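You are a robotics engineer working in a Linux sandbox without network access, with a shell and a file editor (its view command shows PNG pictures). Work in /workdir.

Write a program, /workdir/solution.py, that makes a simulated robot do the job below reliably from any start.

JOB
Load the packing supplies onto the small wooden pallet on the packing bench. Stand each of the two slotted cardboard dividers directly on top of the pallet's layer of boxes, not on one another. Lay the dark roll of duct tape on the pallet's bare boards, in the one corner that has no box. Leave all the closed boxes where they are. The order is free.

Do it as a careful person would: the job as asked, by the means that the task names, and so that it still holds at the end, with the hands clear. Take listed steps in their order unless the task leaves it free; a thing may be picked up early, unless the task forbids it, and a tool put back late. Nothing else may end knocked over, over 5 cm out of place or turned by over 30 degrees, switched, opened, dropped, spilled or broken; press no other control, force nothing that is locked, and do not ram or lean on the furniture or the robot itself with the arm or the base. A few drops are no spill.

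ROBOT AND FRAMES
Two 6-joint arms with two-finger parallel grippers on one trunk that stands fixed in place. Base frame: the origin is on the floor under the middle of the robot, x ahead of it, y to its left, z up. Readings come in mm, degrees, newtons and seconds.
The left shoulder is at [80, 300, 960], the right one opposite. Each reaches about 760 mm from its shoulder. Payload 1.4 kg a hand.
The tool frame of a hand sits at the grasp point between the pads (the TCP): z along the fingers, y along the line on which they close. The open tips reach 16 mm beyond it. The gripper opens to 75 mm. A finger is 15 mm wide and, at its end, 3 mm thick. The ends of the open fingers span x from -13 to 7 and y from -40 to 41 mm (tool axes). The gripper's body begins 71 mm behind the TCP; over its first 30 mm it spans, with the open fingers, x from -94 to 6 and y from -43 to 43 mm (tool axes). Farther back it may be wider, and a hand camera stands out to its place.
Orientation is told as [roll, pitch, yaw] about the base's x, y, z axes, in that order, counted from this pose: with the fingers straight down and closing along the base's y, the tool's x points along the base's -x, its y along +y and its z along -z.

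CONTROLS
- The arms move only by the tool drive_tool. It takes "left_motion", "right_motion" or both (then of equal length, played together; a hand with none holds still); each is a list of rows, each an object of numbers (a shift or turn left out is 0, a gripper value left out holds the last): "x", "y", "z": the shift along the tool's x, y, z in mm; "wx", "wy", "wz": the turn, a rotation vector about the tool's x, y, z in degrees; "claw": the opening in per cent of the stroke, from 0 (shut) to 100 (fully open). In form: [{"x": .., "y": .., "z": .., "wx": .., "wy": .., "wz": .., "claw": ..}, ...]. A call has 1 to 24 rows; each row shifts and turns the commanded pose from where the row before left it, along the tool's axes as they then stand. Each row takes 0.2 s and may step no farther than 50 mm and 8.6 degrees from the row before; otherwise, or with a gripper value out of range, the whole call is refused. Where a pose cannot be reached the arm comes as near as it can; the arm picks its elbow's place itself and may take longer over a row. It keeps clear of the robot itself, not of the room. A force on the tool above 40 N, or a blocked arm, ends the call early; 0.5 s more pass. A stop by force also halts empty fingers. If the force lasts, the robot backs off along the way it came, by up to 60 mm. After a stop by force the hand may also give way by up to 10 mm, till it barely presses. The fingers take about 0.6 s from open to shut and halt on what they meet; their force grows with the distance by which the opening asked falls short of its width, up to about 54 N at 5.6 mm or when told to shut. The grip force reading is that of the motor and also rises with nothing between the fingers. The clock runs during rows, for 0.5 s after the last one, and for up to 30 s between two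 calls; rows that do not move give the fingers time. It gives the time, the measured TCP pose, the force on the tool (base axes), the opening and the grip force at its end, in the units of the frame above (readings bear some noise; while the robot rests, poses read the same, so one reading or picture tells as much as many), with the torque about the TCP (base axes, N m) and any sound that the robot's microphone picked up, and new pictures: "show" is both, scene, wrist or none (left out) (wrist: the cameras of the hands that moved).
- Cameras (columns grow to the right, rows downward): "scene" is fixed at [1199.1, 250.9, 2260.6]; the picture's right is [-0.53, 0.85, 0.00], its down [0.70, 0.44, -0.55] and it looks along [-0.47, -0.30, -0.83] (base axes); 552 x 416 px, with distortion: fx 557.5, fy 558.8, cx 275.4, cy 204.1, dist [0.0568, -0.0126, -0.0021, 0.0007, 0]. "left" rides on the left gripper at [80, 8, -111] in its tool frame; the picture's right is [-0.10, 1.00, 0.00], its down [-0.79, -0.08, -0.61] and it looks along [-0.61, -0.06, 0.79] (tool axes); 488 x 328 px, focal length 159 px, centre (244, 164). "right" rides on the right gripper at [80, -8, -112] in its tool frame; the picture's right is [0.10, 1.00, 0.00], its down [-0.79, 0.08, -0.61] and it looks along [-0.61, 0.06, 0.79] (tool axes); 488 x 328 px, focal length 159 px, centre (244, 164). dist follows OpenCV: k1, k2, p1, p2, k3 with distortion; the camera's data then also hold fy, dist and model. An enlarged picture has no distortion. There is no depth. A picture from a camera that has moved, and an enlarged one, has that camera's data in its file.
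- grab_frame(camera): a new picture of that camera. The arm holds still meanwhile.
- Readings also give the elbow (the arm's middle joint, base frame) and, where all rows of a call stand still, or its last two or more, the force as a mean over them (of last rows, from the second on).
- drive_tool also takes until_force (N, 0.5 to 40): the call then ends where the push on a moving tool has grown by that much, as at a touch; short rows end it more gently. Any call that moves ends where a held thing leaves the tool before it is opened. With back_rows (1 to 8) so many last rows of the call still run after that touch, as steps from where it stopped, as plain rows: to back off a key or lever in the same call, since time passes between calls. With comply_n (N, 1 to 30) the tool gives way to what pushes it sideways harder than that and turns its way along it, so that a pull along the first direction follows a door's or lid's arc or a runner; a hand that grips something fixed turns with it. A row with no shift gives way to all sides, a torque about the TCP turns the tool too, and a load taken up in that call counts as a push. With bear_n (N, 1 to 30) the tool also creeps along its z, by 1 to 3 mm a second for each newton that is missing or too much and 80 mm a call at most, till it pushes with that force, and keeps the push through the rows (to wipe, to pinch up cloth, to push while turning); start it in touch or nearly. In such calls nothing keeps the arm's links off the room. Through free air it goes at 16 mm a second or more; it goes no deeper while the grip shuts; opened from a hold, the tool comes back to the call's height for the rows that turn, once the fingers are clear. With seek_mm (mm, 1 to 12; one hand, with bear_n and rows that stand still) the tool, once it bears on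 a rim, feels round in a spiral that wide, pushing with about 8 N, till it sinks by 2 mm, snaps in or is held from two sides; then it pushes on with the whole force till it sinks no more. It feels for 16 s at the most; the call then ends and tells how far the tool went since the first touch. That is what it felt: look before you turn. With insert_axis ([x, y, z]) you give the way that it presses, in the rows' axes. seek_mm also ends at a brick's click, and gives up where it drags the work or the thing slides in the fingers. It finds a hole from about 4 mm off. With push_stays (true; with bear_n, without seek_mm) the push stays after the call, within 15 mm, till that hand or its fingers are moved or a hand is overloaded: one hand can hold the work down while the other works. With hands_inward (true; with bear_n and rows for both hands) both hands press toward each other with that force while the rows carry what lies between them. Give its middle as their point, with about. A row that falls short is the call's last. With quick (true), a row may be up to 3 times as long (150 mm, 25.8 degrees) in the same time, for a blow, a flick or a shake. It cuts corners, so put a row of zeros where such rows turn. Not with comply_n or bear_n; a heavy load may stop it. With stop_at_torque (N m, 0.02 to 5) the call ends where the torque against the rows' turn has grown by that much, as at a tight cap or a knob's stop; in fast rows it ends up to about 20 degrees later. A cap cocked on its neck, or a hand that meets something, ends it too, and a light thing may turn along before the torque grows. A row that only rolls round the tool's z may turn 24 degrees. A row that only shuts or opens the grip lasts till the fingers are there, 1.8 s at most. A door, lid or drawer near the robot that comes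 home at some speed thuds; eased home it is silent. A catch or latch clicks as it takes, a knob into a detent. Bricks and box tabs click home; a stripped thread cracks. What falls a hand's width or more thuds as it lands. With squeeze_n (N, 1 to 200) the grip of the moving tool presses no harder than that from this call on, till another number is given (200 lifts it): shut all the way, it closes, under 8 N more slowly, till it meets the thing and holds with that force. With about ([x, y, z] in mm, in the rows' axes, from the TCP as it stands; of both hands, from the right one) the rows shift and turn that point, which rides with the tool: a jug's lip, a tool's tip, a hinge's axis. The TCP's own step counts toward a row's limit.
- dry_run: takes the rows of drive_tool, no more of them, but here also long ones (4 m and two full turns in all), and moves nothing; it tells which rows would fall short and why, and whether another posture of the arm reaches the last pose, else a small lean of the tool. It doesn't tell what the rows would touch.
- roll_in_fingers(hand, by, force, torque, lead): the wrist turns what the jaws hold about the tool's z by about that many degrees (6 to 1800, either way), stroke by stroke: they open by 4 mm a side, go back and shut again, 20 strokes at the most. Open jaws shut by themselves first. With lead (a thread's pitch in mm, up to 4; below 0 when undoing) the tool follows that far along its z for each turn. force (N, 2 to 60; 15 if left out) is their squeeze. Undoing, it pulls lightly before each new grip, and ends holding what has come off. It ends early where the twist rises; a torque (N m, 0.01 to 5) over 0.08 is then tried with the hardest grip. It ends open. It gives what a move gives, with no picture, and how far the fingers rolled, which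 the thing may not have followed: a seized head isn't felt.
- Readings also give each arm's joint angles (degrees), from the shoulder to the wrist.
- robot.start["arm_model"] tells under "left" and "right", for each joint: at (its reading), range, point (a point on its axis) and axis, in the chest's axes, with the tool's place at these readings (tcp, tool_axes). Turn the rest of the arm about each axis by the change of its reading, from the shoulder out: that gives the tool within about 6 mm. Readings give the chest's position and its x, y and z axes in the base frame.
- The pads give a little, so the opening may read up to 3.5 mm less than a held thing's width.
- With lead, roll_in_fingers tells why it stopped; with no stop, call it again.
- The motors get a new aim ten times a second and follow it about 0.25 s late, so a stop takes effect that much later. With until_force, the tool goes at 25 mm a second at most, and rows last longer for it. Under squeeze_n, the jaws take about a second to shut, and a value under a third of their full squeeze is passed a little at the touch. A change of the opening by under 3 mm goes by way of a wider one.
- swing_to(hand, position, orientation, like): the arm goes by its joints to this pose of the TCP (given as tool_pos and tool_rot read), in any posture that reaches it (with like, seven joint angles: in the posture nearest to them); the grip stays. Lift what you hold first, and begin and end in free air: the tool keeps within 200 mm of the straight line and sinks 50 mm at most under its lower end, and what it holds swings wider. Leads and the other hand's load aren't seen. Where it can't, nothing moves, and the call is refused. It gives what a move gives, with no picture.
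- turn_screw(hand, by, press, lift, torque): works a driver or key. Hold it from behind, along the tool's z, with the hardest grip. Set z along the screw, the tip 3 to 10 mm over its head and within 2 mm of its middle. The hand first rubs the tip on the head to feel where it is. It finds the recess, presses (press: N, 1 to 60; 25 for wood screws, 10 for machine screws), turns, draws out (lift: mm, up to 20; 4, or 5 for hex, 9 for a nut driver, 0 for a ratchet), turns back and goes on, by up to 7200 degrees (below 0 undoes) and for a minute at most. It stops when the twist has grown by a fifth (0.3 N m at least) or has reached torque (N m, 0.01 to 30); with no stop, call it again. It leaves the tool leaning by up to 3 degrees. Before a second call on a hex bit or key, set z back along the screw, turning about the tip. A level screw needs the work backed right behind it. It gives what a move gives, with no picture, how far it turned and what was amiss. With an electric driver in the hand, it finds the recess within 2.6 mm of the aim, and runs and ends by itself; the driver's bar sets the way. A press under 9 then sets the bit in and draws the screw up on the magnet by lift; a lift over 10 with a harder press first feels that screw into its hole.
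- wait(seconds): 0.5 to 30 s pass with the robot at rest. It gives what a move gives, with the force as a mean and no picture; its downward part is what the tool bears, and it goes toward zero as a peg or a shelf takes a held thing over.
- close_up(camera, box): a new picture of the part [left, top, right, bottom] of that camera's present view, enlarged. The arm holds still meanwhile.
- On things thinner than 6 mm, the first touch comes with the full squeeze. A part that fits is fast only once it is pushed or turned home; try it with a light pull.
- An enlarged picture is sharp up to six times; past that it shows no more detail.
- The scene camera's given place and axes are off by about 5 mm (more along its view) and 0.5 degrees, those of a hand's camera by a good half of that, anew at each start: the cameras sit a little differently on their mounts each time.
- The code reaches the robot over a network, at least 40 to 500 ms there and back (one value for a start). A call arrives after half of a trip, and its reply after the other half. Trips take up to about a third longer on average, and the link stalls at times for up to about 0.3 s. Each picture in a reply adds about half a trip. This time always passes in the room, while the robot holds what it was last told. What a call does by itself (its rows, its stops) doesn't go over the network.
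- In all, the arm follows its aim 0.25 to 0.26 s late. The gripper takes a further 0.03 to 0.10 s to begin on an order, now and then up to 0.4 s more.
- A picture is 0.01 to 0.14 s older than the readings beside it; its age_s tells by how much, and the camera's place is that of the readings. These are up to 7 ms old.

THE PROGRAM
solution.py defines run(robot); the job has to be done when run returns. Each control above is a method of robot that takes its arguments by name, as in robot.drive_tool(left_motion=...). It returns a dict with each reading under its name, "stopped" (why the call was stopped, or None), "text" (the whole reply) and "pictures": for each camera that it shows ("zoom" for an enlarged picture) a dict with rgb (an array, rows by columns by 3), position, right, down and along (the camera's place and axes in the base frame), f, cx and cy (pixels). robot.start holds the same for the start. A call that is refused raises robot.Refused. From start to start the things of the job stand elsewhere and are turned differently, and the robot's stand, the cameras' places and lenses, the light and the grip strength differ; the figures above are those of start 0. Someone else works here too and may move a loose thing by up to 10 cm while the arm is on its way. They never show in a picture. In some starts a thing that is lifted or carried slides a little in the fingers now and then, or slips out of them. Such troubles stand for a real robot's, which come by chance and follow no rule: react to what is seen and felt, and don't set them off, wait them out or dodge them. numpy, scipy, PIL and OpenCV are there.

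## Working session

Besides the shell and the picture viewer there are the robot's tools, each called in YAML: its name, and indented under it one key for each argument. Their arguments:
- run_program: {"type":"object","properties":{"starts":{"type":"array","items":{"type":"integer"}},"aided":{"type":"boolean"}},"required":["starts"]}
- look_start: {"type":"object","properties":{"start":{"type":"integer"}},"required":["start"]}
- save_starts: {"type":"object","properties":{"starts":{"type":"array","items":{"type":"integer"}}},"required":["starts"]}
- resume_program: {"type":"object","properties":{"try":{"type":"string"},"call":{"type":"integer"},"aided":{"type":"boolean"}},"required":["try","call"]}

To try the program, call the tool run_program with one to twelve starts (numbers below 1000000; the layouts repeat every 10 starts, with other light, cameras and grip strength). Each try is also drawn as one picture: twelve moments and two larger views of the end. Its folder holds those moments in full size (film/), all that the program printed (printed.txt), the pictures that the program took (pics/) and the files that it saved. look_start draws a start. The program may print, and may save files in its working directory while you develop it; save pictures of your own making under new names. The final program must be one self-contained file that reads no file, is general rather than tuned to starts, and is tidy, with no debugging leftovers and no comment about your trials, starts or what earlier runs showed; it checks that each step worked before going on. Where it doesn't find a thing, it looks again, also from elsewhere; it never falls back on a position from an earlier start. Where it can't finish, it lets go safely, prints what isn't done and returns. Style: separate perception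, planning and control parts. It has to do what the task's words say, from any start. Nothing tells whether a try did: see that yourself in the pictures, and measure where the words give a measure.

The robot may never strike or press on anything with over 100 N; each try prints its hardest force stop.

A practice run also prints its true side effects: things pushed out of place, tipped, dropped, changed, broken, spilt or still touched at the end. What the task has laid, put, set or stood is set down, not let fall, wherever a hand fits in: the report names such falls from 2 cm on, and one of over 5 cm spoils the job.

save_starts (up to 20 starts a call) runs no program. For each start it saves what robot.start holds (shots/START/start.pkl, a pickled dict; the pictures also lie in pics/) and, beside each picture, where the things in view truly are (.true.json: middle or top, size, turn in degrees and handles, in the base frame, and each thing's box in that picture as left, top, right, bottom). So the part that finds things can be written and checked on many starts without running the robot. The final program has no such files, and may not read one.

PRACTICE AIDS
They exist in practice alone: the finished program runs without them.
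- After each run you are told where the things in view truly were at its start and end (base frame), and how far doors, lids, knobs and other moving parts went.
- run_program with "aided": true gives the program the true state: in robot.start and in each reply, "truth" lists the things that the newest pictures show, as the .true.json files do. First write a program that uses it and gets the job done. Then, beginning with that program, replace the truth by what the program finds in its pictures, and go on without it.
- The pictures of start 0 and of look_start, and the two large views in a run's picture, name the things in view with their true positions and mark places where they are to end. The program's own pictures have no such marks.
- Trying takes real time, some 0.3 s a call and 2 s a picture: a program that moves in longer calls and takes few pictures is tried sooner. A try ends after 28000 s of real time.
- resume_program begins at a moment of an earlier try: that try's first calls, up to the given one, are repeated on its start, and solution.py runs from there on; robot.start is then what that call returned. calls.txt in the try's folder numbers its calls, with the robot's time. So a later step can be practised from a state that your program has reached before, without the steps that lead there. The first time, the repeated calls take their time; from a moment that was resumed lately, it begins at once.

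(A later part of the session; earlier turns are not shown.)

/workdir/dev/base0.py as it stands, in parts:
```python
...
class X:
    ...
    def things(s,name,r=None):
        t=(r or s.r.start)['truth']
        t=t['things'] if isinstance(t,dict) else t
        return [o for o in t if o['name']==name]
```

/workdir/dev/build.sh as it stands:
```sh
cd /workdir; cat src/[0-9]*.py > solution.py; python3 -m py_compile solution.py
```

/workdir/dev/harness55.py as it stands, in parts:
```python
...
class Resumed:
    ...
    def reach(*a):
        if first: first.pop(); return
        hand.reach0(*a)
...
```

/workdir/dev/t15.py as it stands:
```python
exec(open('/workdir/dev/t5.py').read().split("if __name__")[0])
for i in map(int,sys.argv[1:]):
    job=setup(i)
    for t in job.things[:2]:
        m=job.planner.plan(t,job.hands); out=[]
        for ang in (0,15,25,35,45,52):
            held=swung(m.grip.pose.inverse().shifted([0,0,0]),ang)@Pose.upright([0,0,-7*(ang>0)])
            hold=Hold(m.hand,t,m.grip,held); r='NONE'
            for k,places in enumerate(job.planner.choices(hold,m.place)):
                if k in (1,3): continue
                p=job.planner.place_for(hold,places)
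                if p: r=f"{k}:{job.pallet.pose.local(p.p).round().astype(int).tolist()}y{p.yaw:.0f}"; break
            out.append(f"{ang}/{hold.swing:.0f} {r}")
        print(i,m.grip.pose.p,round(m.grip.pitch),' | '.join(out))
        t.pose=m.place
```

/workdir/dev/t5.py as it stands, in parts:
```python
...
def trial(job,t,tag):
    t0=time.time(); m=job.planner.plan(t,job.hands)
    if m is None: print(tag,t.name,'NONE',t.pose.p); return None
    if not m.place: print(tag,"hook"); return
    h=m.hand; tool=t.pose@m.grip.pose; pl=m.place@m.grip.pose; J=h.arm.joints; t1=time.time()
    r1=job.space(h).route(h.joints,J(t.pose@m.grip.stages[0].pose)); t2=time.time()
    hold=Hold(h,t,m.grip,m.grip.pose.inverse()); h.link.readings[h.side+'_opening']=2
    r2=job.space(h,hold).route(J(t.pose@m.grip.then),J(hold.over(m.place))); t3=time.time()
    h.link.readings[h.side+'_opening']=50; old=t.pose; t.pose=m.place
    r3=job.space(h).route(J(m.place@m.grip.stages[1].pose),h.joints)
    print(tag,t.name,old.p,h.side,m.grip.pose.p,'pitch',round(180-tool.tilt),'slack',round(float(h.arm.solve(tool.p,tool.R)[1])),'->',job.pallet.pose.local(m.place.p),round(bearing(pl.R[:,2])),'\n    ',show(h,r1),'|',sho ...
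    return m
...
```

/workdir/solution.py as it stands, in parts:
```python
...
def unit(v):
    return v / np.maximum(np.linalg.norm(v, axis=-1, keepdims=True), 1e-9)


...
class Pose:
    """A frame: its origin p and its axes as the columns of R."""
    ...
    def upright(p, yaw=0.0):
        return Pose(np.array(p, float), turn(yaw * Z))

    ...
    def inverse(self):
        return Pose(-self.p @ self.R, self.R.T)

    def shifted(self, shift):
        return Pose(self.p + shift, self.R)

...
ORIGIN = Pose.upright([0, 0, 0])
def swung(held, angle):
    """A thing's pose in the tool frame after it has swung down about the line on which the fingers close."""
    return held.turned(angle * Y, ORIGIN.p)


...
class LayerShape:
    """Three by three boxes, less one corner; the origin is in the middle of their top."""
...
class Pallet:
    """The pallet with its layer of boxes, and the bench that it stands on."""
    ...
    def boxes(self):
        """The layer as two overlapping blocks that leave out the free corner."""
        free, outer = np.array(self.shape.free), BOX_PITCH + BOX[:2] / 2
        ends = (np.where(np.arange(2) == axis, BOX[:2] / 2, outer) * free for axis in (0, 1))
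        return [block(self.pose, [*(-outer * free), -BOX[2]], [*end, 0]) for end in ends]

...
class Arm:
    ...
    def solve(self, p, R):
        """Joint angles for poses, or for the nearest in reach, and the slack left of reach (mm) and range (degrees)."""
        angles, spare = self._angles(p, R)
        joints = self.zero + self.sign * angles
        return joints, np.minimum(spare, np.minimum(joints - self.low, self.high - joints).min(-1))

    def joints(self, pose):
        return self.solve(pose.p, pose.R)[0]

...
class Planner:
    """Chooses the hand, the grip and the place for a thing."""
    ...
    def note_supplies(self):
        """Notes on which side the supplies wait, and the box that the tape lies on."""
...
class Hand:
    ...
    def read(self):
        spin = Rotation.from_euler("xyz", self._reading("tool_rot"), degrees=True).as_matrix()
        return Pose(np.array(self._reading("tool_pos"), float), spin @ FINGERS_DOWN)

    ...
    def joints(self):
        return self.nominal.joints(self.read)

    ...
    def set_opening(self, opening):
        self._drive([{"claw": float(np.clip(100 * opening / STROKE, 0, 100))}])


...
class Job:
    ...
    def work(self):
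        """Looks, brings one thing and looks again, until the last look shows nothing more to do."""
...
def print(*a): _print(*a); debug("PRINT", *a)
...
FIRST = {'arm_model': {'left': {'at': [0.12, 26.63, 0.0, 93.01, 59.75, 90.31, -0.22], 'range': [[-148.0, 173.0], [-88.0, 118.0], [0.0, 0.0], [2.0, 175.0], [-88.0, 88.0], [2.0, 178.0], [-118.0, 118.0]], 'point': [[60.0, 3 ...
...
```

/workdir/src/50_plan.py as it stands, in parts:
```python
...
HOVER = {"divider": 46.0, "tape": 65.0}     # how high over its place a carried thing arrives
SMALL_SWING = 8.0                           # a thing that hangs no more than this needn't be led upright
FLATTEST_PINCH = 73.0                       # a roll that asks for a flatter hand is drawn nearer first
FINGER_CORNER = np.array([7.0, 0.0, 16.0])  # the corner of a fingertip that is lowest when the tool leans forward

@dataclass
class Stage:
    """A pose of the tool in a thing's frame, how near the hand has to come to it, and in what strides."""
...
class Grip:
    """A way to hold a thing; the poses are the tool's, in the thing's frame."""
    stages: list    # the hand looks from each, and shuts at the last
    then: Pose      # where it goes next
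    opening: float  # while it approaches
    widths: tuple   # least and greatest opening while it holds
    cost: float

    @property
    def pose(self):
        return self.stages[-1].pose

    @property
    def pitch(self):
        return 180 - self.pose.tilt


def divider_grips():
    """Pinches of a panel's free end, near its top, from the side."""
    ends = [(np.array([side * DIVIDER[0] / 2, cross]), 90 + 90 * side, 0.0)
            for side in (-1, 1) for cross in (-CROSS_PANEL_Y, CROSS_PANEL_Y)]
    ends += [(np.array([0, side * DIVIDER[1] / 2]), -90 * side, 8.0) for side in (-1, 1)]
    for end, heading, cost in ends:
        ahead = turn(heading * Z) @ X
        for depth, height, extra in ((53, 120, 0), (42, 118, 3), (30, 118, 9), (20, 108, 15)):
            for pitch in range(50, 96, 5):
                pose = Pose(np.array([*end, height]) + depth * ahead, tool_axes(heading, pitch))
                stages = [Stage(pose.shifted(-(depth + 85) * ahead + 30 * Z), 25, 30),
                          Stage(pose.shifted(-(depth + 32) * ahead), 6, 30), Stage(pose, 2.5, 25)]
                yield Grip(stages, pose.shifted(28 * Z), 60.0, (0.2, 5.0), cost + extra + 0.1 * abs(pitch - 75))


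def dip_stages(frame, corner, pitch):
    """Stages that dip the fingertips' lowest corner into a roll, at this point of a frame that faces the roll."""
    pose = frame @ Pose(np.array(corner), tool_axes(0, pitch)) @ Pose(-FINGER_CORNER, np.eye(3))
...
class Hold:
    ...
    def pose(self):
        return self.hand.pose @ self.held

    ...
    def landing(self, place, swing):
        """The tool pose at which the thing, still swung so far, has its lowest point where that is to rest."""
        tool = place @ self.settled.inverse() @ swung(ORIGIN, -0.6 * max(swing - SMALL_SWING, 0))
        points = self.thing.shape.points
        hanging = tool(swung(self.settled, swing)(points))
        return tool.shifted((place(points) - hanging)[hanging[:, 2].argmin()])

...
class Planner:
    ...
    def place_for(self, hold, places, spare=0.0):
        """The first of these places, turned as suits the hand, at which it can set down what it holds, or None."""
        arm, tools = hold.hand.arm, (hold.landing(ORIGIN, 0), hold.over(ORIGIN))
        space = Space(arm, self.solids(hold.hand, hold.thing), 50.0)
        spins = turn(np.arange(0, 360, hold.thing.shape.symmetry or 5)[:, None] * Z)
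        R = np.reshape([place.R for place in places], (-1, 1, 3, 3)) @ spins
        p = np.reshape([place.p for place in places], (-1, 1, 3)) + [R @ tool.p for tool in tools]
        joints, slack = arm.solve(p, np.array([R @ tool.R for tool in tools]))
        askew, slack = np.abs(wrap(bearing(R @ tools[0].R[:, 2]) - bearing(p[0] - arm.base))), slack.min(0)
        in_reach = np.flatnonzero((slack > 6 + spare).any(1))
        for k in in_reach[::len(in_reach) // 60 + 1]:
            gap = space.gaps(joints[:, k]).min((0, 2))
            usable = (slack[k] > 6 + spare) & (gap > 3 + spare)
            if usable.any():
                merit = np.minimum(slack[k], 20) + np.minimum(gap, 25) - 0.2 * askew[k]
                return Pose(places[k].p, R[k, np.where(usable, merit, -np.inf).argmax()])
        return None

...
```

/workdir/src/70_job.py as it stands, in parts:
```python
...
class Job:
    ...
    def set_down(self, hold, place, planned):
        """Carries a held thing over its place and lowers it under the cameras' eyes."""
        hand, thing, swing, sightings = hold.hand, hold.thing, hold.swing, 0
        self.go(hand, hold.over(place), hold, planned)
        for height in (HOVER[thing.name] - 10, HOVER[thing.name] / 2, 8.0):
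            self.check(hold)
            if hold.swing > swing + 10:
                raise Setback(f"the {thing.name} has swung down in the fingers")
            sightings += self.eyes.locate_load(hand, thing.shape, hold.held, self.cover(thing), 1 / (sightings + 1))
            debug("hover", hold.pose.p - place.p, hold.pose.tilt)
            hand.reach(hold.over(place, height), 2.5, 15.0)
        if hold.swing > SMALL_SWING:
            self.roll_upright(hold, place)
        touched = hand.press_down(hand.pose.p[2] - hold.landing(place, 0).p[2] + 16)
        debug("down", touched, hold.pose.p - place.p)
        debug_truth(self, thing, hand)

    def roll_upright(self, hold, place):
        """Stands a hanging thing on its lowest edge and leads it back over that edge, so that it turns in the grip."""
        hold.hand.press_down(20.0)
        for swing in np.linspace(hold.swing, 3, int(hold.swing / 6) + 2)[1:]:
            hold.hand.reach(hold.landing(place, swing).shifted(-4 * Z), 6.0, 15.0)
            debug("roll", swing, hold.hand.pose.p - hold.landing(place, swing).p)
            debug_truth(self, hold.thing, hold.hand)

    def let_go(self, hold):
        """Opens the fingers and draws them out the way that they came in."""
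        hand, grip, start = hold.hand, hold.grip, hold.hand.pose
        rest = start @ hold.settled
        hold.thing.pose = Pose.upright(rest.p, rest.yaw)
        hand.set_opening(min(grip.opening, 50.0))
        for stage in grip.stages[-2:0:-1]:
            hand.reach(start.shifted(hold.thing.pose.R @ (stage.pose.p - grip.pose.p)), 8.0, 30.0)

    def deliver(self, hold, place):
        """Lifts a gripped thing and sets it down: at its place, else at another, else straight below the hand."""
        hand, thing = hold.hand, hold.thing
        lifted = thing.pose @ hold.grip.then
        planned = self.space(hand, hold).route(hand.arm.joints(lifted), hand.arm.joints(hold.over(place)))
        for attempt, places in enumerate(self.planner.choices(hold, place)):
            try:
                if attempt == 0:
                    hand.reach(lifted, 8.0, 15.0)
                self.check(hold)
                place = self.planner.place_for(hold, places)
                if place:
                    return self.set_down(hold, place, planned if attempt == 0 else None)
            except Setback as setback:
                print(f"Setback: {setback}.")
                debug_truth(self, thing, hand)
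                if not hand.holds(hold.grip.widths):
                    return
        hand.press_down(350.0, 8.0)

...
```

View /workdir/runs/020_start55/film.png

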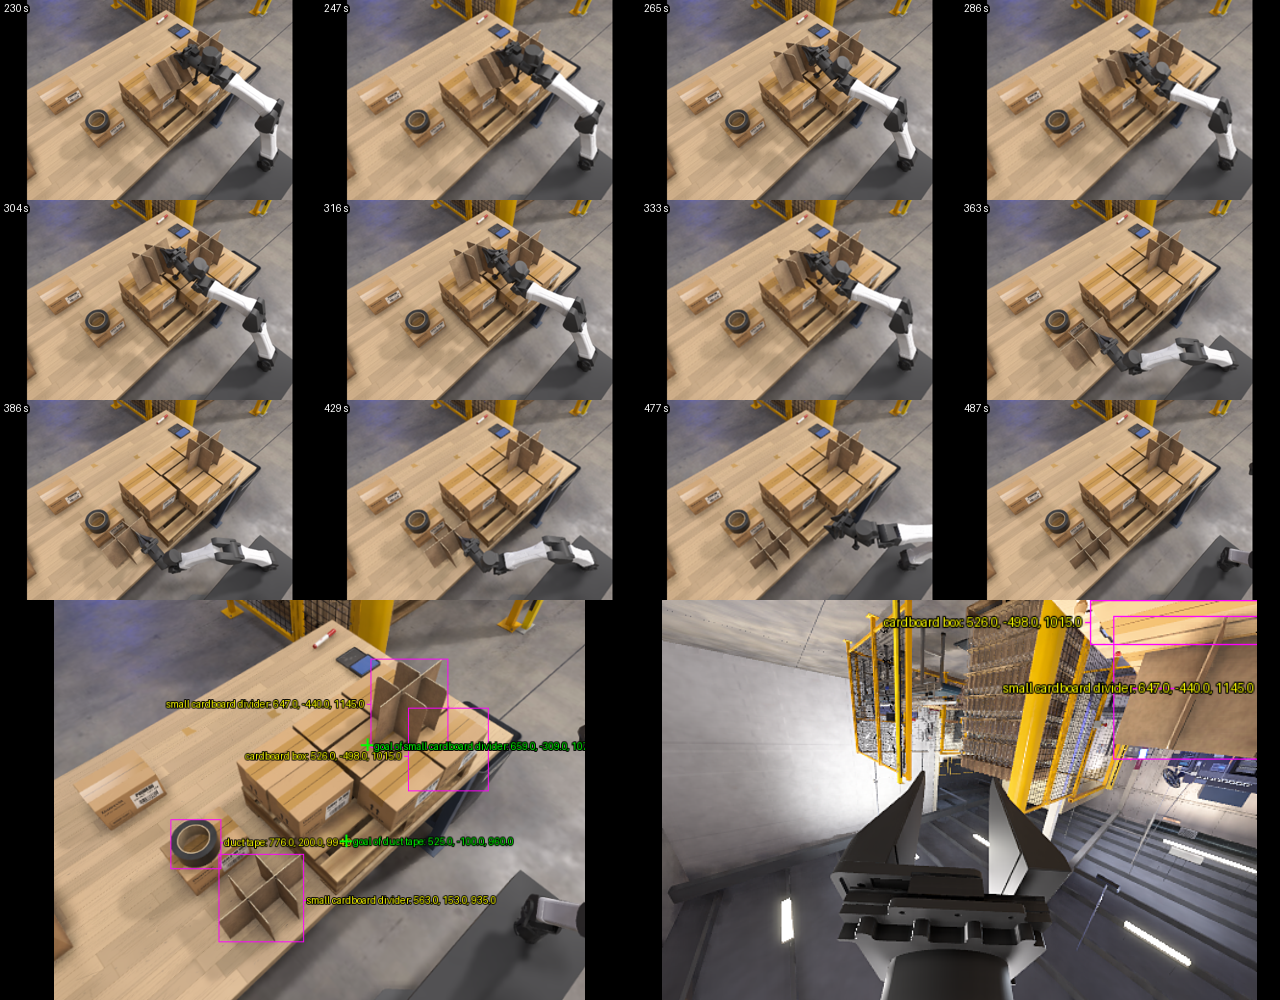

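```bash
cd /workdir && python3 - <<'E'
p='src/50_plan.py'; s=open(p).read()
old=s[s.index("    @property\n    def swing(self):"):s.index("@dataclass\nclass Move")]
new='''    @property
    def swing(self):
        """How far the thing has swung down in the fingers, beyond what a level hand makes up for."""
        return max(min(self.grip.pose.tilt, 92) - self.held.inverse().tilt, 0)

    def envelope(self):
        """Points in the tool frame that the thing takes up, or would if it swung; those may come nearer to things."""
        points, up = self.thing.shape.points, 15 * self.held.R[:, 2]
        foot = points[points[:, 2] == 0]
        swings = [swung(self.held, angle - self.swing)(foot) + up for angle in self.thing.shape.swings]
        return np.vstack([self.held(points), *swings])

    def over(self, place, height=0.0):
        """The tool pose that holds the thing's lowest point so high over where it is to rest.

        A thing that has swung down stays a little tilted, or the hand's camera would meet the boxes.
        """
        tool, points = place @ swung(self.held, -0.3 * self.swing).inverse(), self.thing.shape.points
        hanging = tool(self.held(points))
        return tool.shifted((place(points) - hanging)[hanging[:, 2].argmin()] + height * Z)

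    def arrival(self, place):
        return self.over(place, HOVER[self.thing.name])


'''
s=s.replace(old,new)
s=s.replace('''SMALL_SWING = 8.0                           # a thing that hangs no more than this needn't be led upright
''','')
s=s.replace("(hold.landing(ORIGIN, 0), hold.over(ORIGIN))","(hold.over(ORIGIN), hold.arrival(ORIGIN))")
s=s.replace("arm.solve(p, np.array([R @ tool.R for tool in tools]))","arm.solve(p, R @ tools[0].R)")
open(p,'w').write(s)
p='src/70_job.py'; s=open(p).read()
s=s.replace("hold.over(place), hold","hold.arrival(place), hold").replace("hand.arm.joints(hold.over(place))","hand.arm.joints(hold.arrival(place))")
s=s.replace('''        if hold.swing > SMALL_SWING:
            self.roll_upright(hold, place)
''','')
s=s.replace("hold.landing(place, 0).p[2]","hold.over(place).p[2]")
old=s[s.index("    def roll_upright"):s.index("    def deliver")]
new='''    def let_go(self, hold):
        """Opens the fingers and draws them out the way that they came in; farther from a thing that leans on them."""
        hand, grip, start = hold.hand, hold.grip, hold.hand.pose
        rest = start @ hold.over(ORIGIN).inverse()
        hold.thing.pose = Pose.upright(rest.p, rest.yaw)
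        hand.set_opening(min(grip.opening, 50.0))
        for stage in grip.stages[-2:0:-1]:
            back = hold.thing.pose.R @ (stage.pose.p - grip.pose.p)
            hand.reach(start.shifted(back + unit(back) * hold.swing), 8.0, 30.0)

'''
s=s.replace(old,new)
open(p,'w').write(s)
E
sed -i 's/hold.over(m.place)/hold.arrival(m.place)/' dev/t5.py
python3 dev/t15.py 0 1 4 5
sh dev/build.sh && python3 dev/harness55.py >> solution.py && python3 -m py_compile solution.py
```

```text
0 [-29. -41. 120.] 85 0/0 0:[0, -140, 0]y0 | 15/12 0:[0, -140, 0]y0 | 25/22 0:[0, -140, 0]y0 | 35/32 0:[0, -140, 0]y0 | 45/42 0:[0, -140, 0]y0 | 52/49 0:[0, -140, 0]y0
0 [-29. -41. 120.] 80 0/0 0:[60, 110, 0]y15 | 15/7 0:[60, 110, 0]y15 | 25/17 0:[60, 110, 0]y15 | 35/27 0:[60, 110, 0]y15 | 45/37 0:[60, 110, 0]y15 | 52/44 0:[60, 110, 0]y15
1 [-40. -41. 118.] 95 0/0 0:[0, -140, 0]y0 | 15/15 0:[0, -140, 0]y0 | 25/25 0:[0, -140, 0]y0 | 35/35 0:[0, -140, 0]y0 | 45/45 NONE | 52/52 NONE
1 [-29. -41. 120.] 80 0/0 0:[60, 110, 0]y15 | 15/7 0:[60, 110, 0]y15 | 25/17 0:[60, 110, 0]y15 | 35/27 0:[60, 110, 0]y15 | 45/37 0:[60, 110, 0]y15 | 52/44 0:[60, 110, 0]y15
4 [-29. -41. 120.] 80 0/0 0:[0, -140, 0]y0 | 15/7 0:[0, -140, 0]y0 | 25/17 0:[0, -140, 0]y0 | 35/27 0:[0, -140, 0]y0 | 45/37 0:[0, -140, 0]y0 | 52/44 0:[0, -140, 0]y0
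4 [-29. -41. 120.] 75 0/0 0:[60, 110, 0]y15 | 15/2 0:[60, 110, 0]y15 | 25/12 0:[60, 110, 0]y15 | 35/22 0:[60, 110, 0]y15 | 45/32 0:[60, 110, 0]y15 | 52/39 0:[60, 110, 0]y15
5 [-29. -41. 120.] 95 0/0 0:[0, -140, 0]y0 | 15/15 0:[0, -140, 0]y0 | 25/25 0:[0, -140, 0]y0 | 35/35 0:[0, -140, 0]y0 | 45/45 2:[-40, -160, 0]y-30 | 52/52 2:[-60, -160, 0]y-30
5 [-29. -41. 120.] 90 0/0 0:[60, 110, 0]y15 | 15/15 0:[60, 110, 0]y15 | 25/25 0:[60, 110, 0]y15 | 35/35 0:[60, 110, 0]y15 | 45/45 0:[60, 110, 0]y15 | 52/52 2:[80, 150, 0]y-15
```

resume_program:
  try: "015_start55"
  call: 136
  aided: true

```text
start 55: the program ran to its end; ended at 303 s after 47 calls; force stops 0; side effects: none; picture: runs/021_start55/film.png
truly, at the start (base frame, mm): small cardboard divider middle [570.0, 180.0, 1085.0], turned -90.0 degrees; pallet stack top [660.0, -300.0, 1070.0], turned -90.0 degrees; small cardboard divider middle [570.0, 179.0, 935.0], turned -90.0 degrees; duct tape middle [776.0, 200.0, 994.0], turned -90.0 degrees; free pallet corner top [525.0, -100.0, 960.0], turned -90.0 degrees; cardboard box middle [526.0, -300.0, 1015.0], turned -90.0 degrees; cardboard box middle [526.0, -498.0, 1015.0], turned -90.0 degrees; small wooden pallet middle [660.0, -300.0, 910.0], turned -90.0 degrees; cardboard box middle [660.0, -300.0, 1015.0], turned -91.0 degrees; cardboard box middle [780.0, 180.0, 915.0], turned -90.0 degrees; cardboard box middle [660.0, -498.0, 1015.0], turned -90.0 degrees; cardboard box middle [660.0, -102.0, 1015.0], turned -90.0 degrees
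truly, at the end (base frame, mm): small cardboard divider middle [647.0, -440.0, 1145.0], turned -89.0 degrees; pallet stack top [659.0, -309.0, 1070.0], turned -89.0 degrees; small cardboard divider middle [712.0, -187.0, 1145.0], turned -76.0 degrees; duct tape middle [776.0, 200.0, 994.0], turned -90.0 degrees; free pallet corner top [525.0, -100.0, 960.0], turned -90.0 degrees; cardboard box middle [526.0, -498.0, 1015.0], turned -90.0 degrees
Not done: a tape is not in its place.
```

```bash
cd /workdir && cut -c1-200 runs/021_start55/debug.txt | grep -v "^[0-9]* learn" | tail -22; cut -c1-215 runs/021_start55/moves.txt | tail -16
```

```text
238 route right [ 681. -199. 1276.] [ 720. -233. 1273.]
253 sight 4 divider <[ 720.8 -196.7 1132.8] yaw 15.1 tilt 15.2 s 0.96 n 17> moved [ 0.2 -1.4 -4. ] tcp in thing [-52.1 -40.8 130.1]
253 held 0.70 15.20 [-52.1 -40.8 130.1] pitch 138.46 swing 50.46
253 measure 5 divider <[ 714.4 -206.5 1129.3] yaw 15.1 tilt 15.6 s 0.86 n 49> moved [-6.4 -9.8 -3.5]
253 hover [ -6.4 -15.1  61.1] 15.53
261 sight 6 divider <[ 727.  -187.5 1126.4] yaw 14.5 tilt 13.7 s 0.94 n 16> moved [ 0.1  0.5 -1.5] tcp in thing [-51.8 -40.9 131.8]
261 held 0.70 13.73 [-51.8 -40.9 131.8] pitch 138.06 swing 50.06
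261 measure 7 divider <[ 724.2 -190.8 1126.7] yaw 14.1 tilt 14.3 s 0.89 n 49> moved [-2.9 -3.2  0.3]
261 hover [ 2.9  1.9 57.6] 13.96
267 sight 8 divider <[ 720.7 -191.6 1113.4] yaw 16.4 tilt 16.8 s 0.91 n 16> moved [ 0.2 -0.7 -1.2] tcp in thing [-51.8 -41.1 132.3]
267 held 0.70 16.84 [-51.8 -41.1 132.3] pitch 137.92 swing 49.92
267 measure 9 divider <[ 718.9 -189.8 1113.9] yaw 16.3 tilt 17.2 s 0.86 n 50> moved [-1.8  1.7  0.5]
267 hover [-2.9  0.  44.5] 16.96
284 down False [ 1.  -0.6 14. ]
284 TRUE ([647.0, -440.0, 1145.0], -89.0, 0) ([734.0, -185.0, 1162.0], -75.0, 14)
293 new way False
293 route right [ 480. -370. 1244.] [ 259. -537. 1240.]
299 measure 10 divider <[ 653.  -444.9 1065.4] yaw 1.0 tilt 0.4 s 0.90 n 54> moved [-0.8 -2.3 -2.6]
299 measure 11 divider <[ 719.1 -191.  1065.5] yaw 13.5 tilt 0.5 s 0.90 n 56> moved [-2.8  1.3  3.7]
299 measure 12 tape <[780.4 198.5 966.5] yaw 0.0 tilt 0.2 s 0.87 n 79> moved [-0.3  0.1  0. ]
299 survey divider True [ 653.  -444.9 1065.4] 1; divider True [ 719.1 -191.  1065.5] 13; tape True [780.4 198.5 966.5] 0;
299 PRINT Not done: a tape is not in its place.
273.8 right n3 true [ 720.4 -235.6 1239.2] aim [ 723.  -226.6 1243.8] op 0.7 ff 53.9 F [-5.6, 0.0, 0.4] q [2.31, 43.23, 62.66, -45.62, 79.1, 9.25] lead [0.93, 2.02, -2.39, -1.89, 1.09, 1.57]  []
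275.2 right n2 true [ 721.2 -235.6 1235.7] aim [ 723.  -226.6 1240.8] op 0.7 ff 53.8 F [-1.9, -0.5, 1.8] q [2.31, 43.46, 62.99, -46.08, 79.1, 9.27] lead [0.94, 1.86, -2.14, -2.08, 1.1, 1.55]  []
276.5 right n2 true [ 720.7 -235.4 1232.5] aim [ 723.  -226.6 1237.7] op 0.7 ff 54.2 F [0.4, -0.7, 0.9] q [2.33, 43.4, 63.82, -46.85, 79.12, 9.26] lead [0.91, 1.99, -2.4, -1.95, 1.08, 1.56]  []
277.8 right n2 true [ 720.8 -235.2 1230. ] aim [ 723.  -226.6 1234.7] op 0.7 ff 54.0 F [-0.1, -0.4, 1.3] q [2.38, 43.41, 64.28, -47.19, 79.24, 9.2] lead [0.86, 2.05, -2.3, -2.24, 0.95, 1.62]  []
279.1 right n2 true [ 720.6 -235.2 1227.6] aim [ 723.  -226.6 1231.7] op 0.7 ff 53.8 F [-0.9, -0.4, 1.7] q [2.35, 43.5, 64.77, -47.89, 79.14, 9.24] lead [0.89, 2.05, -2.24, -2.17, 1.06, 1.57]  []
280.4 right n2 true [ 719.3 -235.2 1226.2] aim [ 723.  -226.6 1228.7] op 0.7 ff 54.1 F [0.6, 0.5, 0.4] q [2.37, 43.55, 65.57, -49.37, 79.2, 9.21] lead [0.87, 2.09, -2.51, -1.32, 0.99, 1.6]  []
281.7 right n2 true [ 718.7 -235.2 1225.5] aim [ 723.  -226.6 1225.7] op 0.7 ff 53.7 F [0.5, -0.3, 1.9] q [2.35, 43.55, 65.92, -49.94, 79.1, 9.23] lead [0.89, 2.18, -2.33, -1.36, 1.09, 1.58]  []
283.0 right n2 true [ 717.5 -235.2 1225. ] aim [ 723.  -226.6 1222.7] op 0.7 ff 53.2 F [0.4, -0.1, 1.5] q [2.38, 43.47, 66.53, -50.88, 79.16, 9.23] lead [0.87, 2.37, -2.43, -1.04, 1.03, 1.58]  []
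284.3 right n2 true [ 716.7 -235.2 1224.3] aim [ 723.  -226.6 1219.7] op 0.7 ff 54.1 F [-0.3, 0.1, 1.7] q [2.39, 43.49, 66.94, -51.62, 79.19, 9.21] lead [0.86, 2.47, -2.35, -0.91, 1.0, 1.61]  []
286.6 right n1 true [ 717.1 -235.1 1223.2] aim [ 723.  -226.6 1219.7] op 50.2 ff 0.2 F [4.8, 0.6, 2.6] q [2.41, 43.84, 66.94, -52.38, 79.28, 9.3] lead [0.84, 2.11, -2.35, -0.16, 0.92, 1.51]  []
288.2 right n4 true [ 691.1 -242.2 1222.8] aim [ 689.  -237.7 1237. ] op 50.2 ff 0.1 F [9.0, 0.7, 0.5] q [1.59, 37.78, 77.22, -56.92, 78.36, 9.96] lead [0.5, 0.2, -1.71, -0.6, 0.81, 1.77]  []
289.8 right n3 true [ 663.5 -251.4 1225.1] aim [ 660.7 -245.3 1238.7] op 50.2 ff 0.1 F [9.4, -0.1, -0.3] q [0.56, 31.35, 86.47, -59.51, 77.63, 10.42] lead [0.68, 0.1, -1.32, -1.01, 0.82, 1.78]  []
291.3 right n3 true [ 635.4 -257.4 1225.7] aim [ 633.4 -251.7 1237.5] op 50.2 ff 0.1 F [6.3, 0.6, 0.3] q [-0.15, 25.27, 95.03, -61.85, 77.16, 10.63] lead [0.55, 0.36, -1.23, -1.4, 0.49, 2.1]  []
292.7 right n3 true [ 608.2 -264.8 1227.8] aim [ 606.4 -259.3 1237.3] op 50.2 ff 0.0 F [6.6, 1.1, 1.1] q [-1.26, 19.68, 102.28, -63.77, 76.14, 11.32] lead [0.57, 0.5, -0.88, -1.86, 0.57, 2.12]  []
296.0 right n9 true [ 482.  -368.1 1258.2] aim [ 482.2 -367.5 1259.6] op 50.2 ff 0.0 F [-2.2, 1.1, -4.3] q [-12.62, -13.28, 98.4, 4.8, 81.97, 4.92] lead [-0.53, -0.31, 1.34, -2.48, -1.1, 1.89]  []
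299.3 right n12 true [ 258.4 -540.3 1254.1] aim [ 261.  -538.9 1244.3] op 50.2 ff 0.0 F [1.9, 0.8, -2.3] q [-49.76, -22.98, 83.86, 48.82, 91.47, 2.65] lead [-0.91, -0.96, 2.82, -1.47, -2.41, 1.12]  []
```

View /workdir/runs/021_start55/film.png

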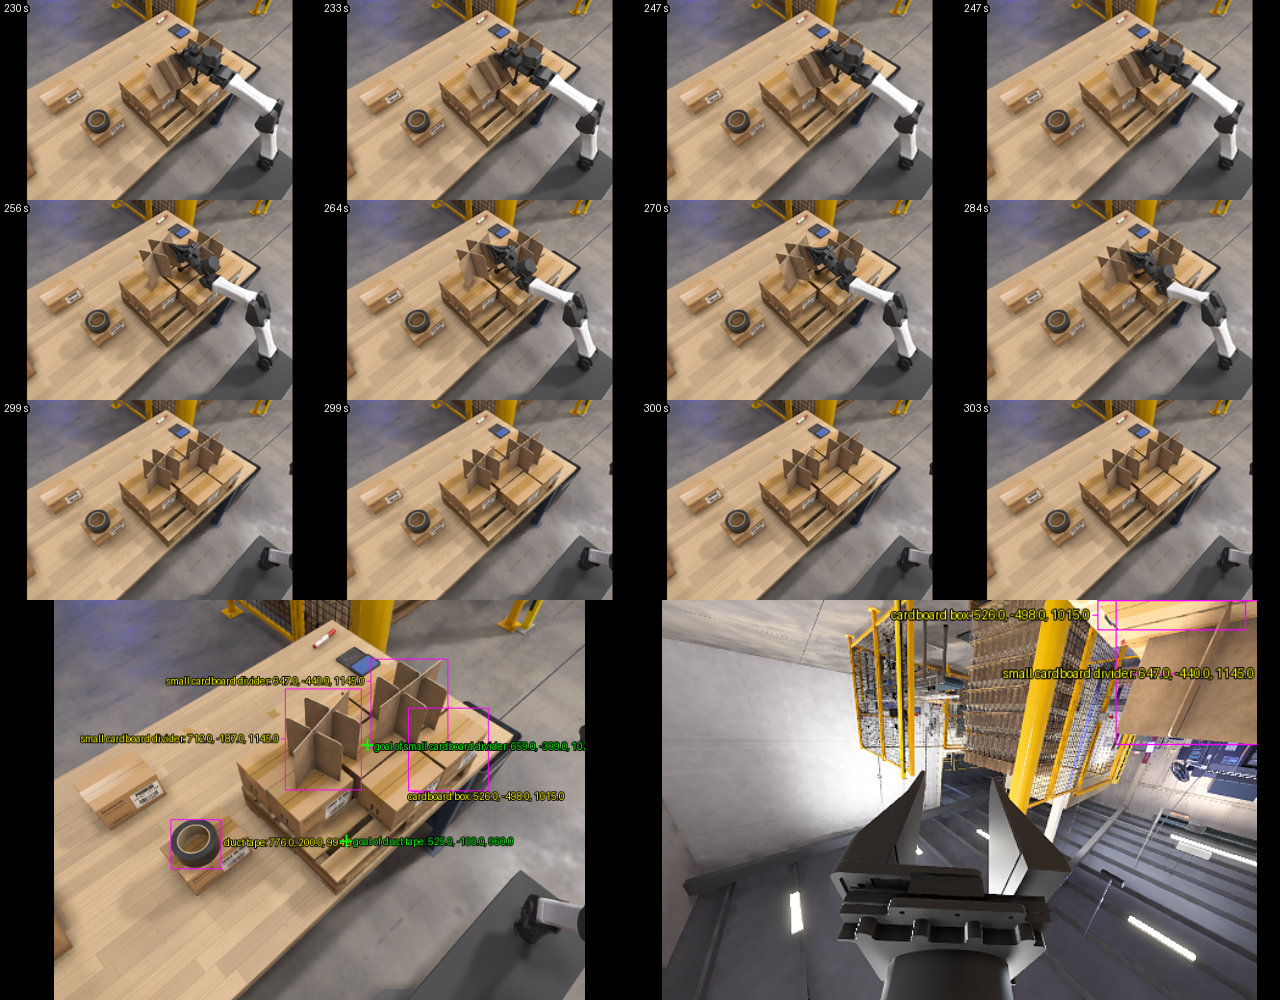

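```bash
cd /workdir && sed -i 's/swung(self.held, -0.3 \* self.swing)/swung(self.held, -self.swing \/ 3)/' src/50_plan.py && python3 dev/t15.py 1 5 | cut -c1-260; sed -n 190,203p runs/011_start1/calls.txt; grep -n "PRINT\|plan\|survey\|^[0-9]* grip [0-9]\|pallet" runs/011_start1/debug.txt | cut -c1-200; grep -n "learn left" runs/011_start1/debug.txt | cut -c1-160 | head -12
```

```text
1 [-40. -41. 118.] 95 0/0 0:[0, -140, 0]y0 | 15/15 0:[0, -140, 0]y0 | 25/25 0:[0, -140, 0]y0 | 35/35 0:[0, -140, 0]y0 | 45/45 0:[0, -140, 0]y0 | 52/52 2:[-20, -120, 0]y0
1 [-29. -41. 120.] 80 0/0 0:[60, 110, 0]y15 | 15/7 0:[60, 110, 0]y15 | 25/17 0:[60, 110, 0]y15 | 35/27 0:[60, 110, 0]y15 | 45/37 0:[60, 110, 0]y15 | 52/44 0:[60, 110, 0]y15
5 [-29. -41. 120.] 95 0/0 0:[0, -140, 0]y0 | 15/15 0:[0, -140, 0]y0 | 25/25 0:[0, -140, 0]y0 | 35/35 0:[0, -140, 0]y0 | 45/45 0:[0, -140, 0]y0 | 52/52 2:[-40, -150, 0]y0
5 [-29. -41. 120.] 90 0/0 0:[60, 110, 0]y15 | 15/15 0:[60, 110, 0]y15 | 25/25 0:[60, 110, 0]y15 | 35/35 0:[60, 110, 0]y15 | 45/45 0:[60, 110, 0]y15 | 52/52 0:[60, 110, 0]y15
190 256.6 s drive_tool
191 257.4 s drive_tool
192 258.7 s drive_tool
193 259.9 s drive_tool
194 261.0 s wait
195 261.2 s grab_frame
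196 267.9 s drive_tool
197 268.1 s close_up
198 269.4 s drive_tool
199 270.9 s drive_tool
200 272.1 s drive_tool
201 276.4 s drive_tool
202 276.5 s grab_frame
203 276.7 s close_up
3:7 pallet [ 611.6 -252.2 1058.6] -0.06 (-1, 1)
8:24 pallet [ 600.2 -246.8 1067.9] -0.06 (-1, 1)
13:34 pallet [ 602.1 -247.7 1070.2] -0.06 (-1, 1)
20:34 survey divider True [ 512.2  231.6 1010.6] 0; divider True [512.2 231.6 860.6] 0; tape True [720.2 265.9 969.2] -0;
21:34 plan divider [ 512.2  231.6 1010.6] right [-40. -41. 118.] pitch 95.00 slack 24.92 [ 601.9 -387.7 1070.2] -0.06
33:72 grip 0.70 50.30
58:109 survey divider True [ 597.3 -386.9 1068.3] 1; divider True [510.8 231.2 860.2] 0; tape True [720.2 265.9 969.4] 0;
59:109 plan divider [510.8 231.2 860.2] right [-40. -41. 118.] pitch 80.00 slack 27.69 [ 662.2 -127.8 1070.2] -0.06
71:137 grip 0.70 51.20
96:185 survey divider True [ 597.2 -387.2 1068.2] 2; divider True [ 657.9 -123.9 1068.7] 2; tape True [720.1 265.8 969.1] 0;
97:185 plan tape [720.1 265.8 969.1] left [ -6.6 -44.5  44.3] pitch 62.00 slack 24.00 [468.3 -49.6 960.2] -35.06
109:212 grip 21.10 51.00
110:215 PRINT the tape slipped out
116:224 survey divider True [ 597.6 -386.4 1068.6] 1; divider True [ 658.  -123.9 1068.7] 2; tape True [730.6 261.4 969.8] -1;
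117:224 plan tape [730.6 261.4 969.8] left [ -5.8 -44.5  44.8] pitch 64.00 slack 21.23 [468.3 -49.6 960.2] -35.06
129:253 grip 17.20 51.60
133:268 PRINT the left hand was stopped: stopped in row 23 (left hand): the held thing left the tool; the commanded pose is now the measured one
142:276 survey divider True [ 597.3 -387.2 1068.2] 1; divider True [ 657.8 -124.2 1068.4] 2; tape True [428.8 179.2 859.4] 0;
143:276 plan tape [428.8 179.2 859.4] right [-42.1  20.2  46.9] pitch 38.00 slack 24.18 [468.3 -49.6 960.2] -25.06
155:317 grip 19.60 51.20
180:366 survey divider True [ 597.2 -387.2 1068.2] 2; divider True [ 657.8 -124.  1068.5] 2; tape True [473.2 -46.1 956.5] -25;
11:28 learn left [  1.5   2.8   1.  -10.7  10.5 -11.5] 1.62 [ 0.1 -0.6  0.2  3.4  0.3 -1.3]
100:193 learn left [-0.5  0.3  0.6  0.8  2.1 -6.7] 0.77 [ 0.3 -0.3  0.6  2.9  0.3 -1.9]
102:199 learn left [ 0.1 -0.5  0.2  0.4  0.1 -1.8] 0.57 [ 0.3 -0.1  0.8  2.1  0.4 -1.8]
104:203 learn left [ 0.   0.2 -0.   0.1  0.2 -0.5] 0.11 [ 0.3 -0.1  0.8  2.3  0.4 -1.8]
106:209 learn left [-0.  -0.   0.1 -0.8 -0.4 -0.1] 0.17 [ 0.3 -0.1  0.8  2.3  0.5 -1.9]
120:233 learn left [-0.   0.1  0.2 -2.6  0.5 -0.8] 0.44 [ 0.3 -0.3  0.9  2.5  0.5 -1.9]
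122:238 learn left [ 0.1 -0.  -0.   1.4  0.6 -2.1] 0.26 [ 0.3 -0.1  1.   2.2  0.5 -1.8]
124:242 learn left [-0.  -0.2  0.  -0.1 -0.3 -0.3] 0.22 [ 0.3 -0.1  1.1  1.9  0.6 -1.8]
126:250 learn left [-0.1  0.   0.1 -1.1 -0.8 -0.4] 0.22 [ 0.2 -0.1  1.1  1.9  0.6 -2. ]
```

```bash
cd /workdir && cat > dev/harness.py <<'E'
import pickle,sys,numpy as np
s=pickle.load(open(f'/workdir/shots/{sys.argv[1]}/start.pkl','rb'))
def plain(o):
    if isinstance(o,dict): return {k:plain(v) for k,v in o.items()}
    if isinstance(o,(list,tuple,np.ndarray)): return [plain(v) for v in o]
    return o.item() if hasattr(o,'item') else o
d={'arm_model':plain(s['arm_model']),'chest position':plain(s['chest position']),'pictures':{k:{'position':plain(s['pictures'][k]['position'])} for k in ('left','right')}}
print("FIRST =",repr(d))
print('''
class Resumed:
    def __init__(s, r): s.r = r; s.start = {**r.start, **FIRST, "truth": [1]}; s.Refused = r.Refused
    def __getattr__(s, k): return getattr(s.r, k)
def run(robot):
    Job(Resumed(robot)).work()
''')
E
sh dev/build.sh && python3 dev/harness.py 1 >> solution.py && python3 -m py_compile solution.py
```

```text
(no output)
```

resume_program:
  try: "011_start1"
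  call: 201
  aided: true

```text
start 1: the program ran to its end; ended at 949 s after 188 calls; force stops 0; side effects: tape roll was dropped, not set down; duct tape was let fall 19 cm into its place; picture: runs/022_start1/film.png
truly, at the start (base frame, mm): small cardboard divider middle [520.0, 230.0, 1085.0], turned -90.0 degrees; pallet stack top [610.0, -250.0, 1070.0], turned -90.0 degrees; small cardboard divider middle [520.0, 229.0, 935.0], turned -90.0 degrees; duct tape middle [729.0, 265.0, 994.0], turned -75.0 degrees; free pallet corner top [475.0, -50.0, 960.0], turned -90.0 degrees; cardboard box middle [476.0, -448.0, 1015.0], turned -90.0 degrees; cardboard box middle [476.0, -250.0, 1015.0], turned -90.0 degrees; cardboard box middle [610.0, -448.0, 1015.0], turned -90.0 degrees; cardboard box middle [610.0, -250.0, 1015.0], turned -91.0 degrees; small wooden pallet middle [610.0, -250.0, 910.0], turned -90.0 degrees; cardboard box middle [730.0, 230.0, 915.0], turned -90.0 degrees
truly, at the end (base frame, mm): small cardboard divider middle [607.0, -386.0, 1145.0], turned -89.0 degrees; pallet stack top [610.0, -250.0, 1070.0], turned -90.0 degrees; small cardboard divider middle [667.0, -124.0, 1145.0], turned -88.0 degrees; duct tape middle [439.0, 178.0, 884.0], turned -80.0 degrees; free pallet corner top [475.0, -50.0, 960.0], turned -90.0 degrees; cardboard box middle [476.0, -448.0, 1015.0], turned -90.0 degrees; cardboard box middle [476.0, -250.0, 1015.0], turned -90.0 degrees; cardboard box middle [610.0, -448.0, 1015.0], turned -90.0 degrees; cardboard box middle [610.0, -250.0, 1015.0], turned -91.0 degrees; small wooden pallet middle [610.0, -250.0, 910.0], turned -90.0 degrees; cardboard box middle [744.0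, -448.0, 1015.0], turned -90.0 degrees
Setback: the pallet is not to be seen.
Setback: the pallet is not to be seen.
Setback: the pallet is not to be seen.
Setback: the pallet is not to be seen.
Setback: the pallet is not to be seen.
Setback: the pallet is not to be seen.
Setback: the pallet is not to be seen.
Setback: the pallet is not to be seen.
Setback: the pallet is not to be seen.
Setback: the pallet is not to be seen.
Setback: the pallet is not to be seen.
Setback: the pallet is not to be seen.
Setback: the pallet is not to be seen.
Setback: the pallet is not to be seen.
Setback: the pallet is not to be seen.
Setback: the pallet is not to be seen.
Setback: the pallet is not to be seen.
Setback: the pallet is not to be seen.
Setback: the pallet is not to be seen.
Setback: the pallet is not to be seen.
Setback: the pallet is not to be seen.
Not done: a divider was not found.
Not done: a divider was not found.
Not done: a tape was not found.
```

```bash
cd /workdir && ls runs | tail -5 && ls runs/022_start1 | head -20 && head -5 runs/022_start1/debug.txt && ls runs/011_start1 | grep -v fit
```

```text
018_start55
019_start55
020_start55
021_start55
022_start1
calls.txt
debug.txt
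film
film.png
moves.txt
pics
printed.txt
solution.py
0 new way False
0 route right [ 259. -537. 1240.]
277 new way False
277 route right [ 140. -599. 1240.]
285 new way False
calls.txt
debug.txt
film
film.png
moves.txt
pics
printed.txt
solution.py
```

View /workdir/runs/022_start1/film.png

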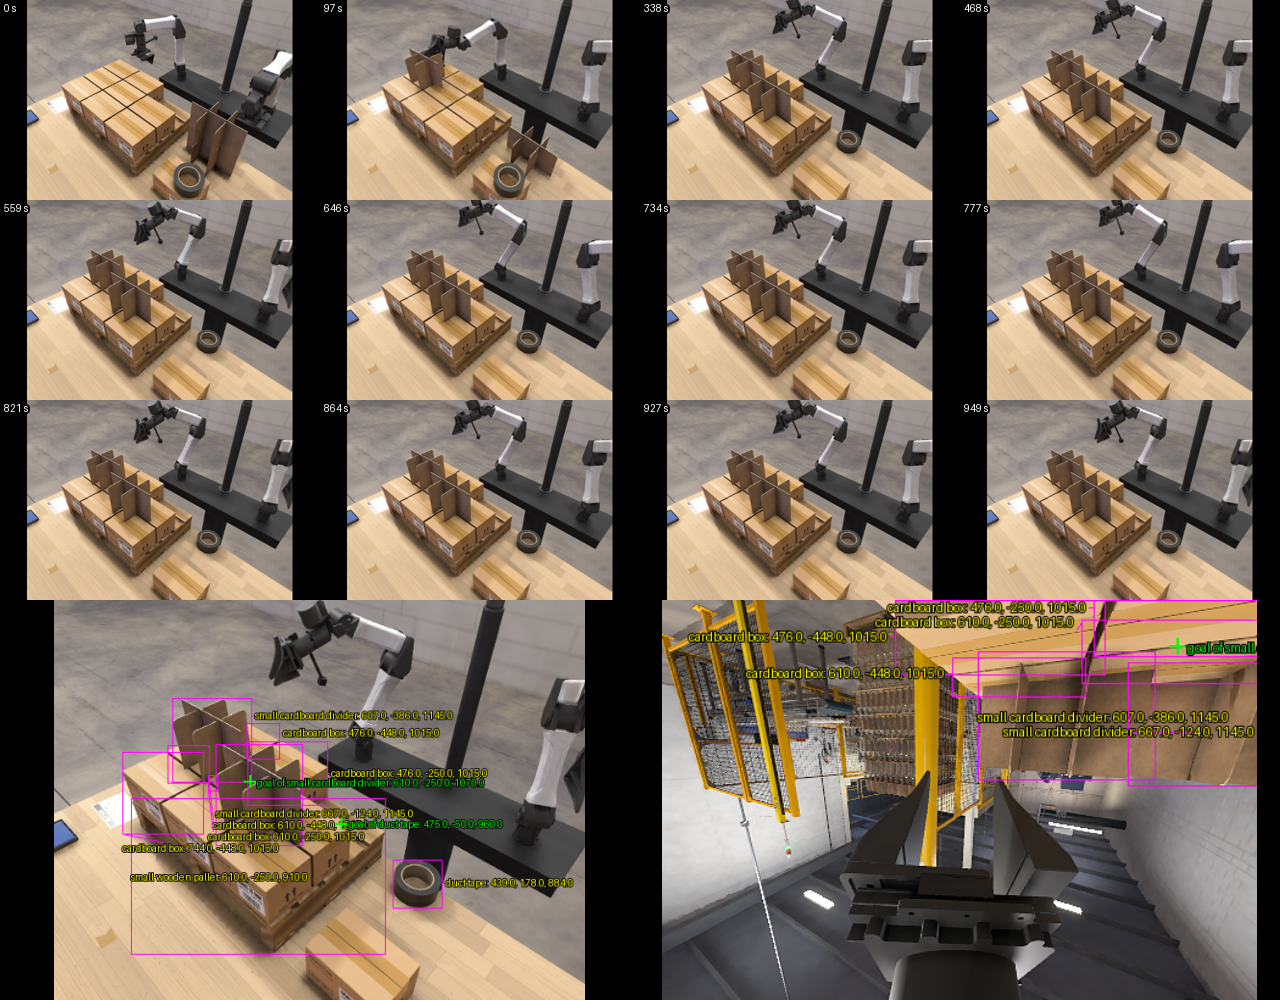

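```bash
cd /workdir && sh dev/build.sh && python3 dev/harness.py 1 | sed '/^def run/,$d' >> solution.py && cat >> solution.py <<'E'
def run(robot):
    job = Job(Resumed(robot))
    job.pallet = Pallet(LayerShape((-1, 1)), Pose.upright([602.1, -247.7, 1070.2], -0.06))
    job.eyes.scene.correction = Pose.upright([-9.5, 4.5, 11.6])
    job.planner = Planner(job.hands, job.pallet, job.things)
    for t, p in zip(job.things, ([597.3, -387.2, 1068.2], [657.8, -124.2, 1068.4], [730.6, 261.4, 969.8])): t.pose, t.seen, t.tries = Pose.upright(p), True, 1
    job.planner.note_supplies()
    job.work()
E
python3 -m py_compile solution.py
```

```text
(no output)
```

resume_program:
  try: "011_start1"
  call: 201
  aided: true

```text
start 1: the program ran to its end; ended at 358 s after 76 calls; force stops 0; side effects: none; picture: runs/023_start1/film.png
truly, at the start (base frame, mm): small cardboard divider middle [520.0, 230.0, 1085.0], turned -90.0 degrees; pallet stack top [610.0, -250.0, 1070.0], turned -90.0 degrees; small cardboard divider middle [520.0, 229.0, 935.0], turned -90.0 degrees; duct tape middle [729.0, 265.0, 994.0], turned -75.0 degrees; free pallet corner top [475.0, -50.0, 960.0], turned -90.0 degrees; cardboard box middle [476.0, -448.0, 1015.0], turned -90.0 degrees; cardboard box middle [476.0, -250.0, 1015.0], turned -90.0 degrees; cardboard box middle [610.0, -448.0, 1015.0], turned -90.0 degrees; cardboard box middle [610.0, -250.0, 1015.0], turned -91.0 degrees; small wooden pallet middle [610.0, -250.0, 910.0], turned -90.0 degrees; cardboard box middle [730.0, 230.0, 915.0], turned -90.0 degrees
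truly, at the end (base frame, mm): small cardboard divider middle [607.0, -386.0, 1145.0], turned -89.0 degrees; small cardboard divider middle [667.0, -124.0, 1145.0], turned -88.0 degrees; duct tape middle [473.0, -46.0, 984.0], turned -127.0 degrees; cardboard box middle [476.0, -448.0, 1015.0], turned -90.0 degrees; cardboard box middle [476.0, -250.0, 1015.0], turned -90.0 degrees; cardboard box middle [610.0, -448.0, 1015.0], turned -90.0 degrees
Done: both dividers stand on the boxes and the tape lies in the free corner.
```

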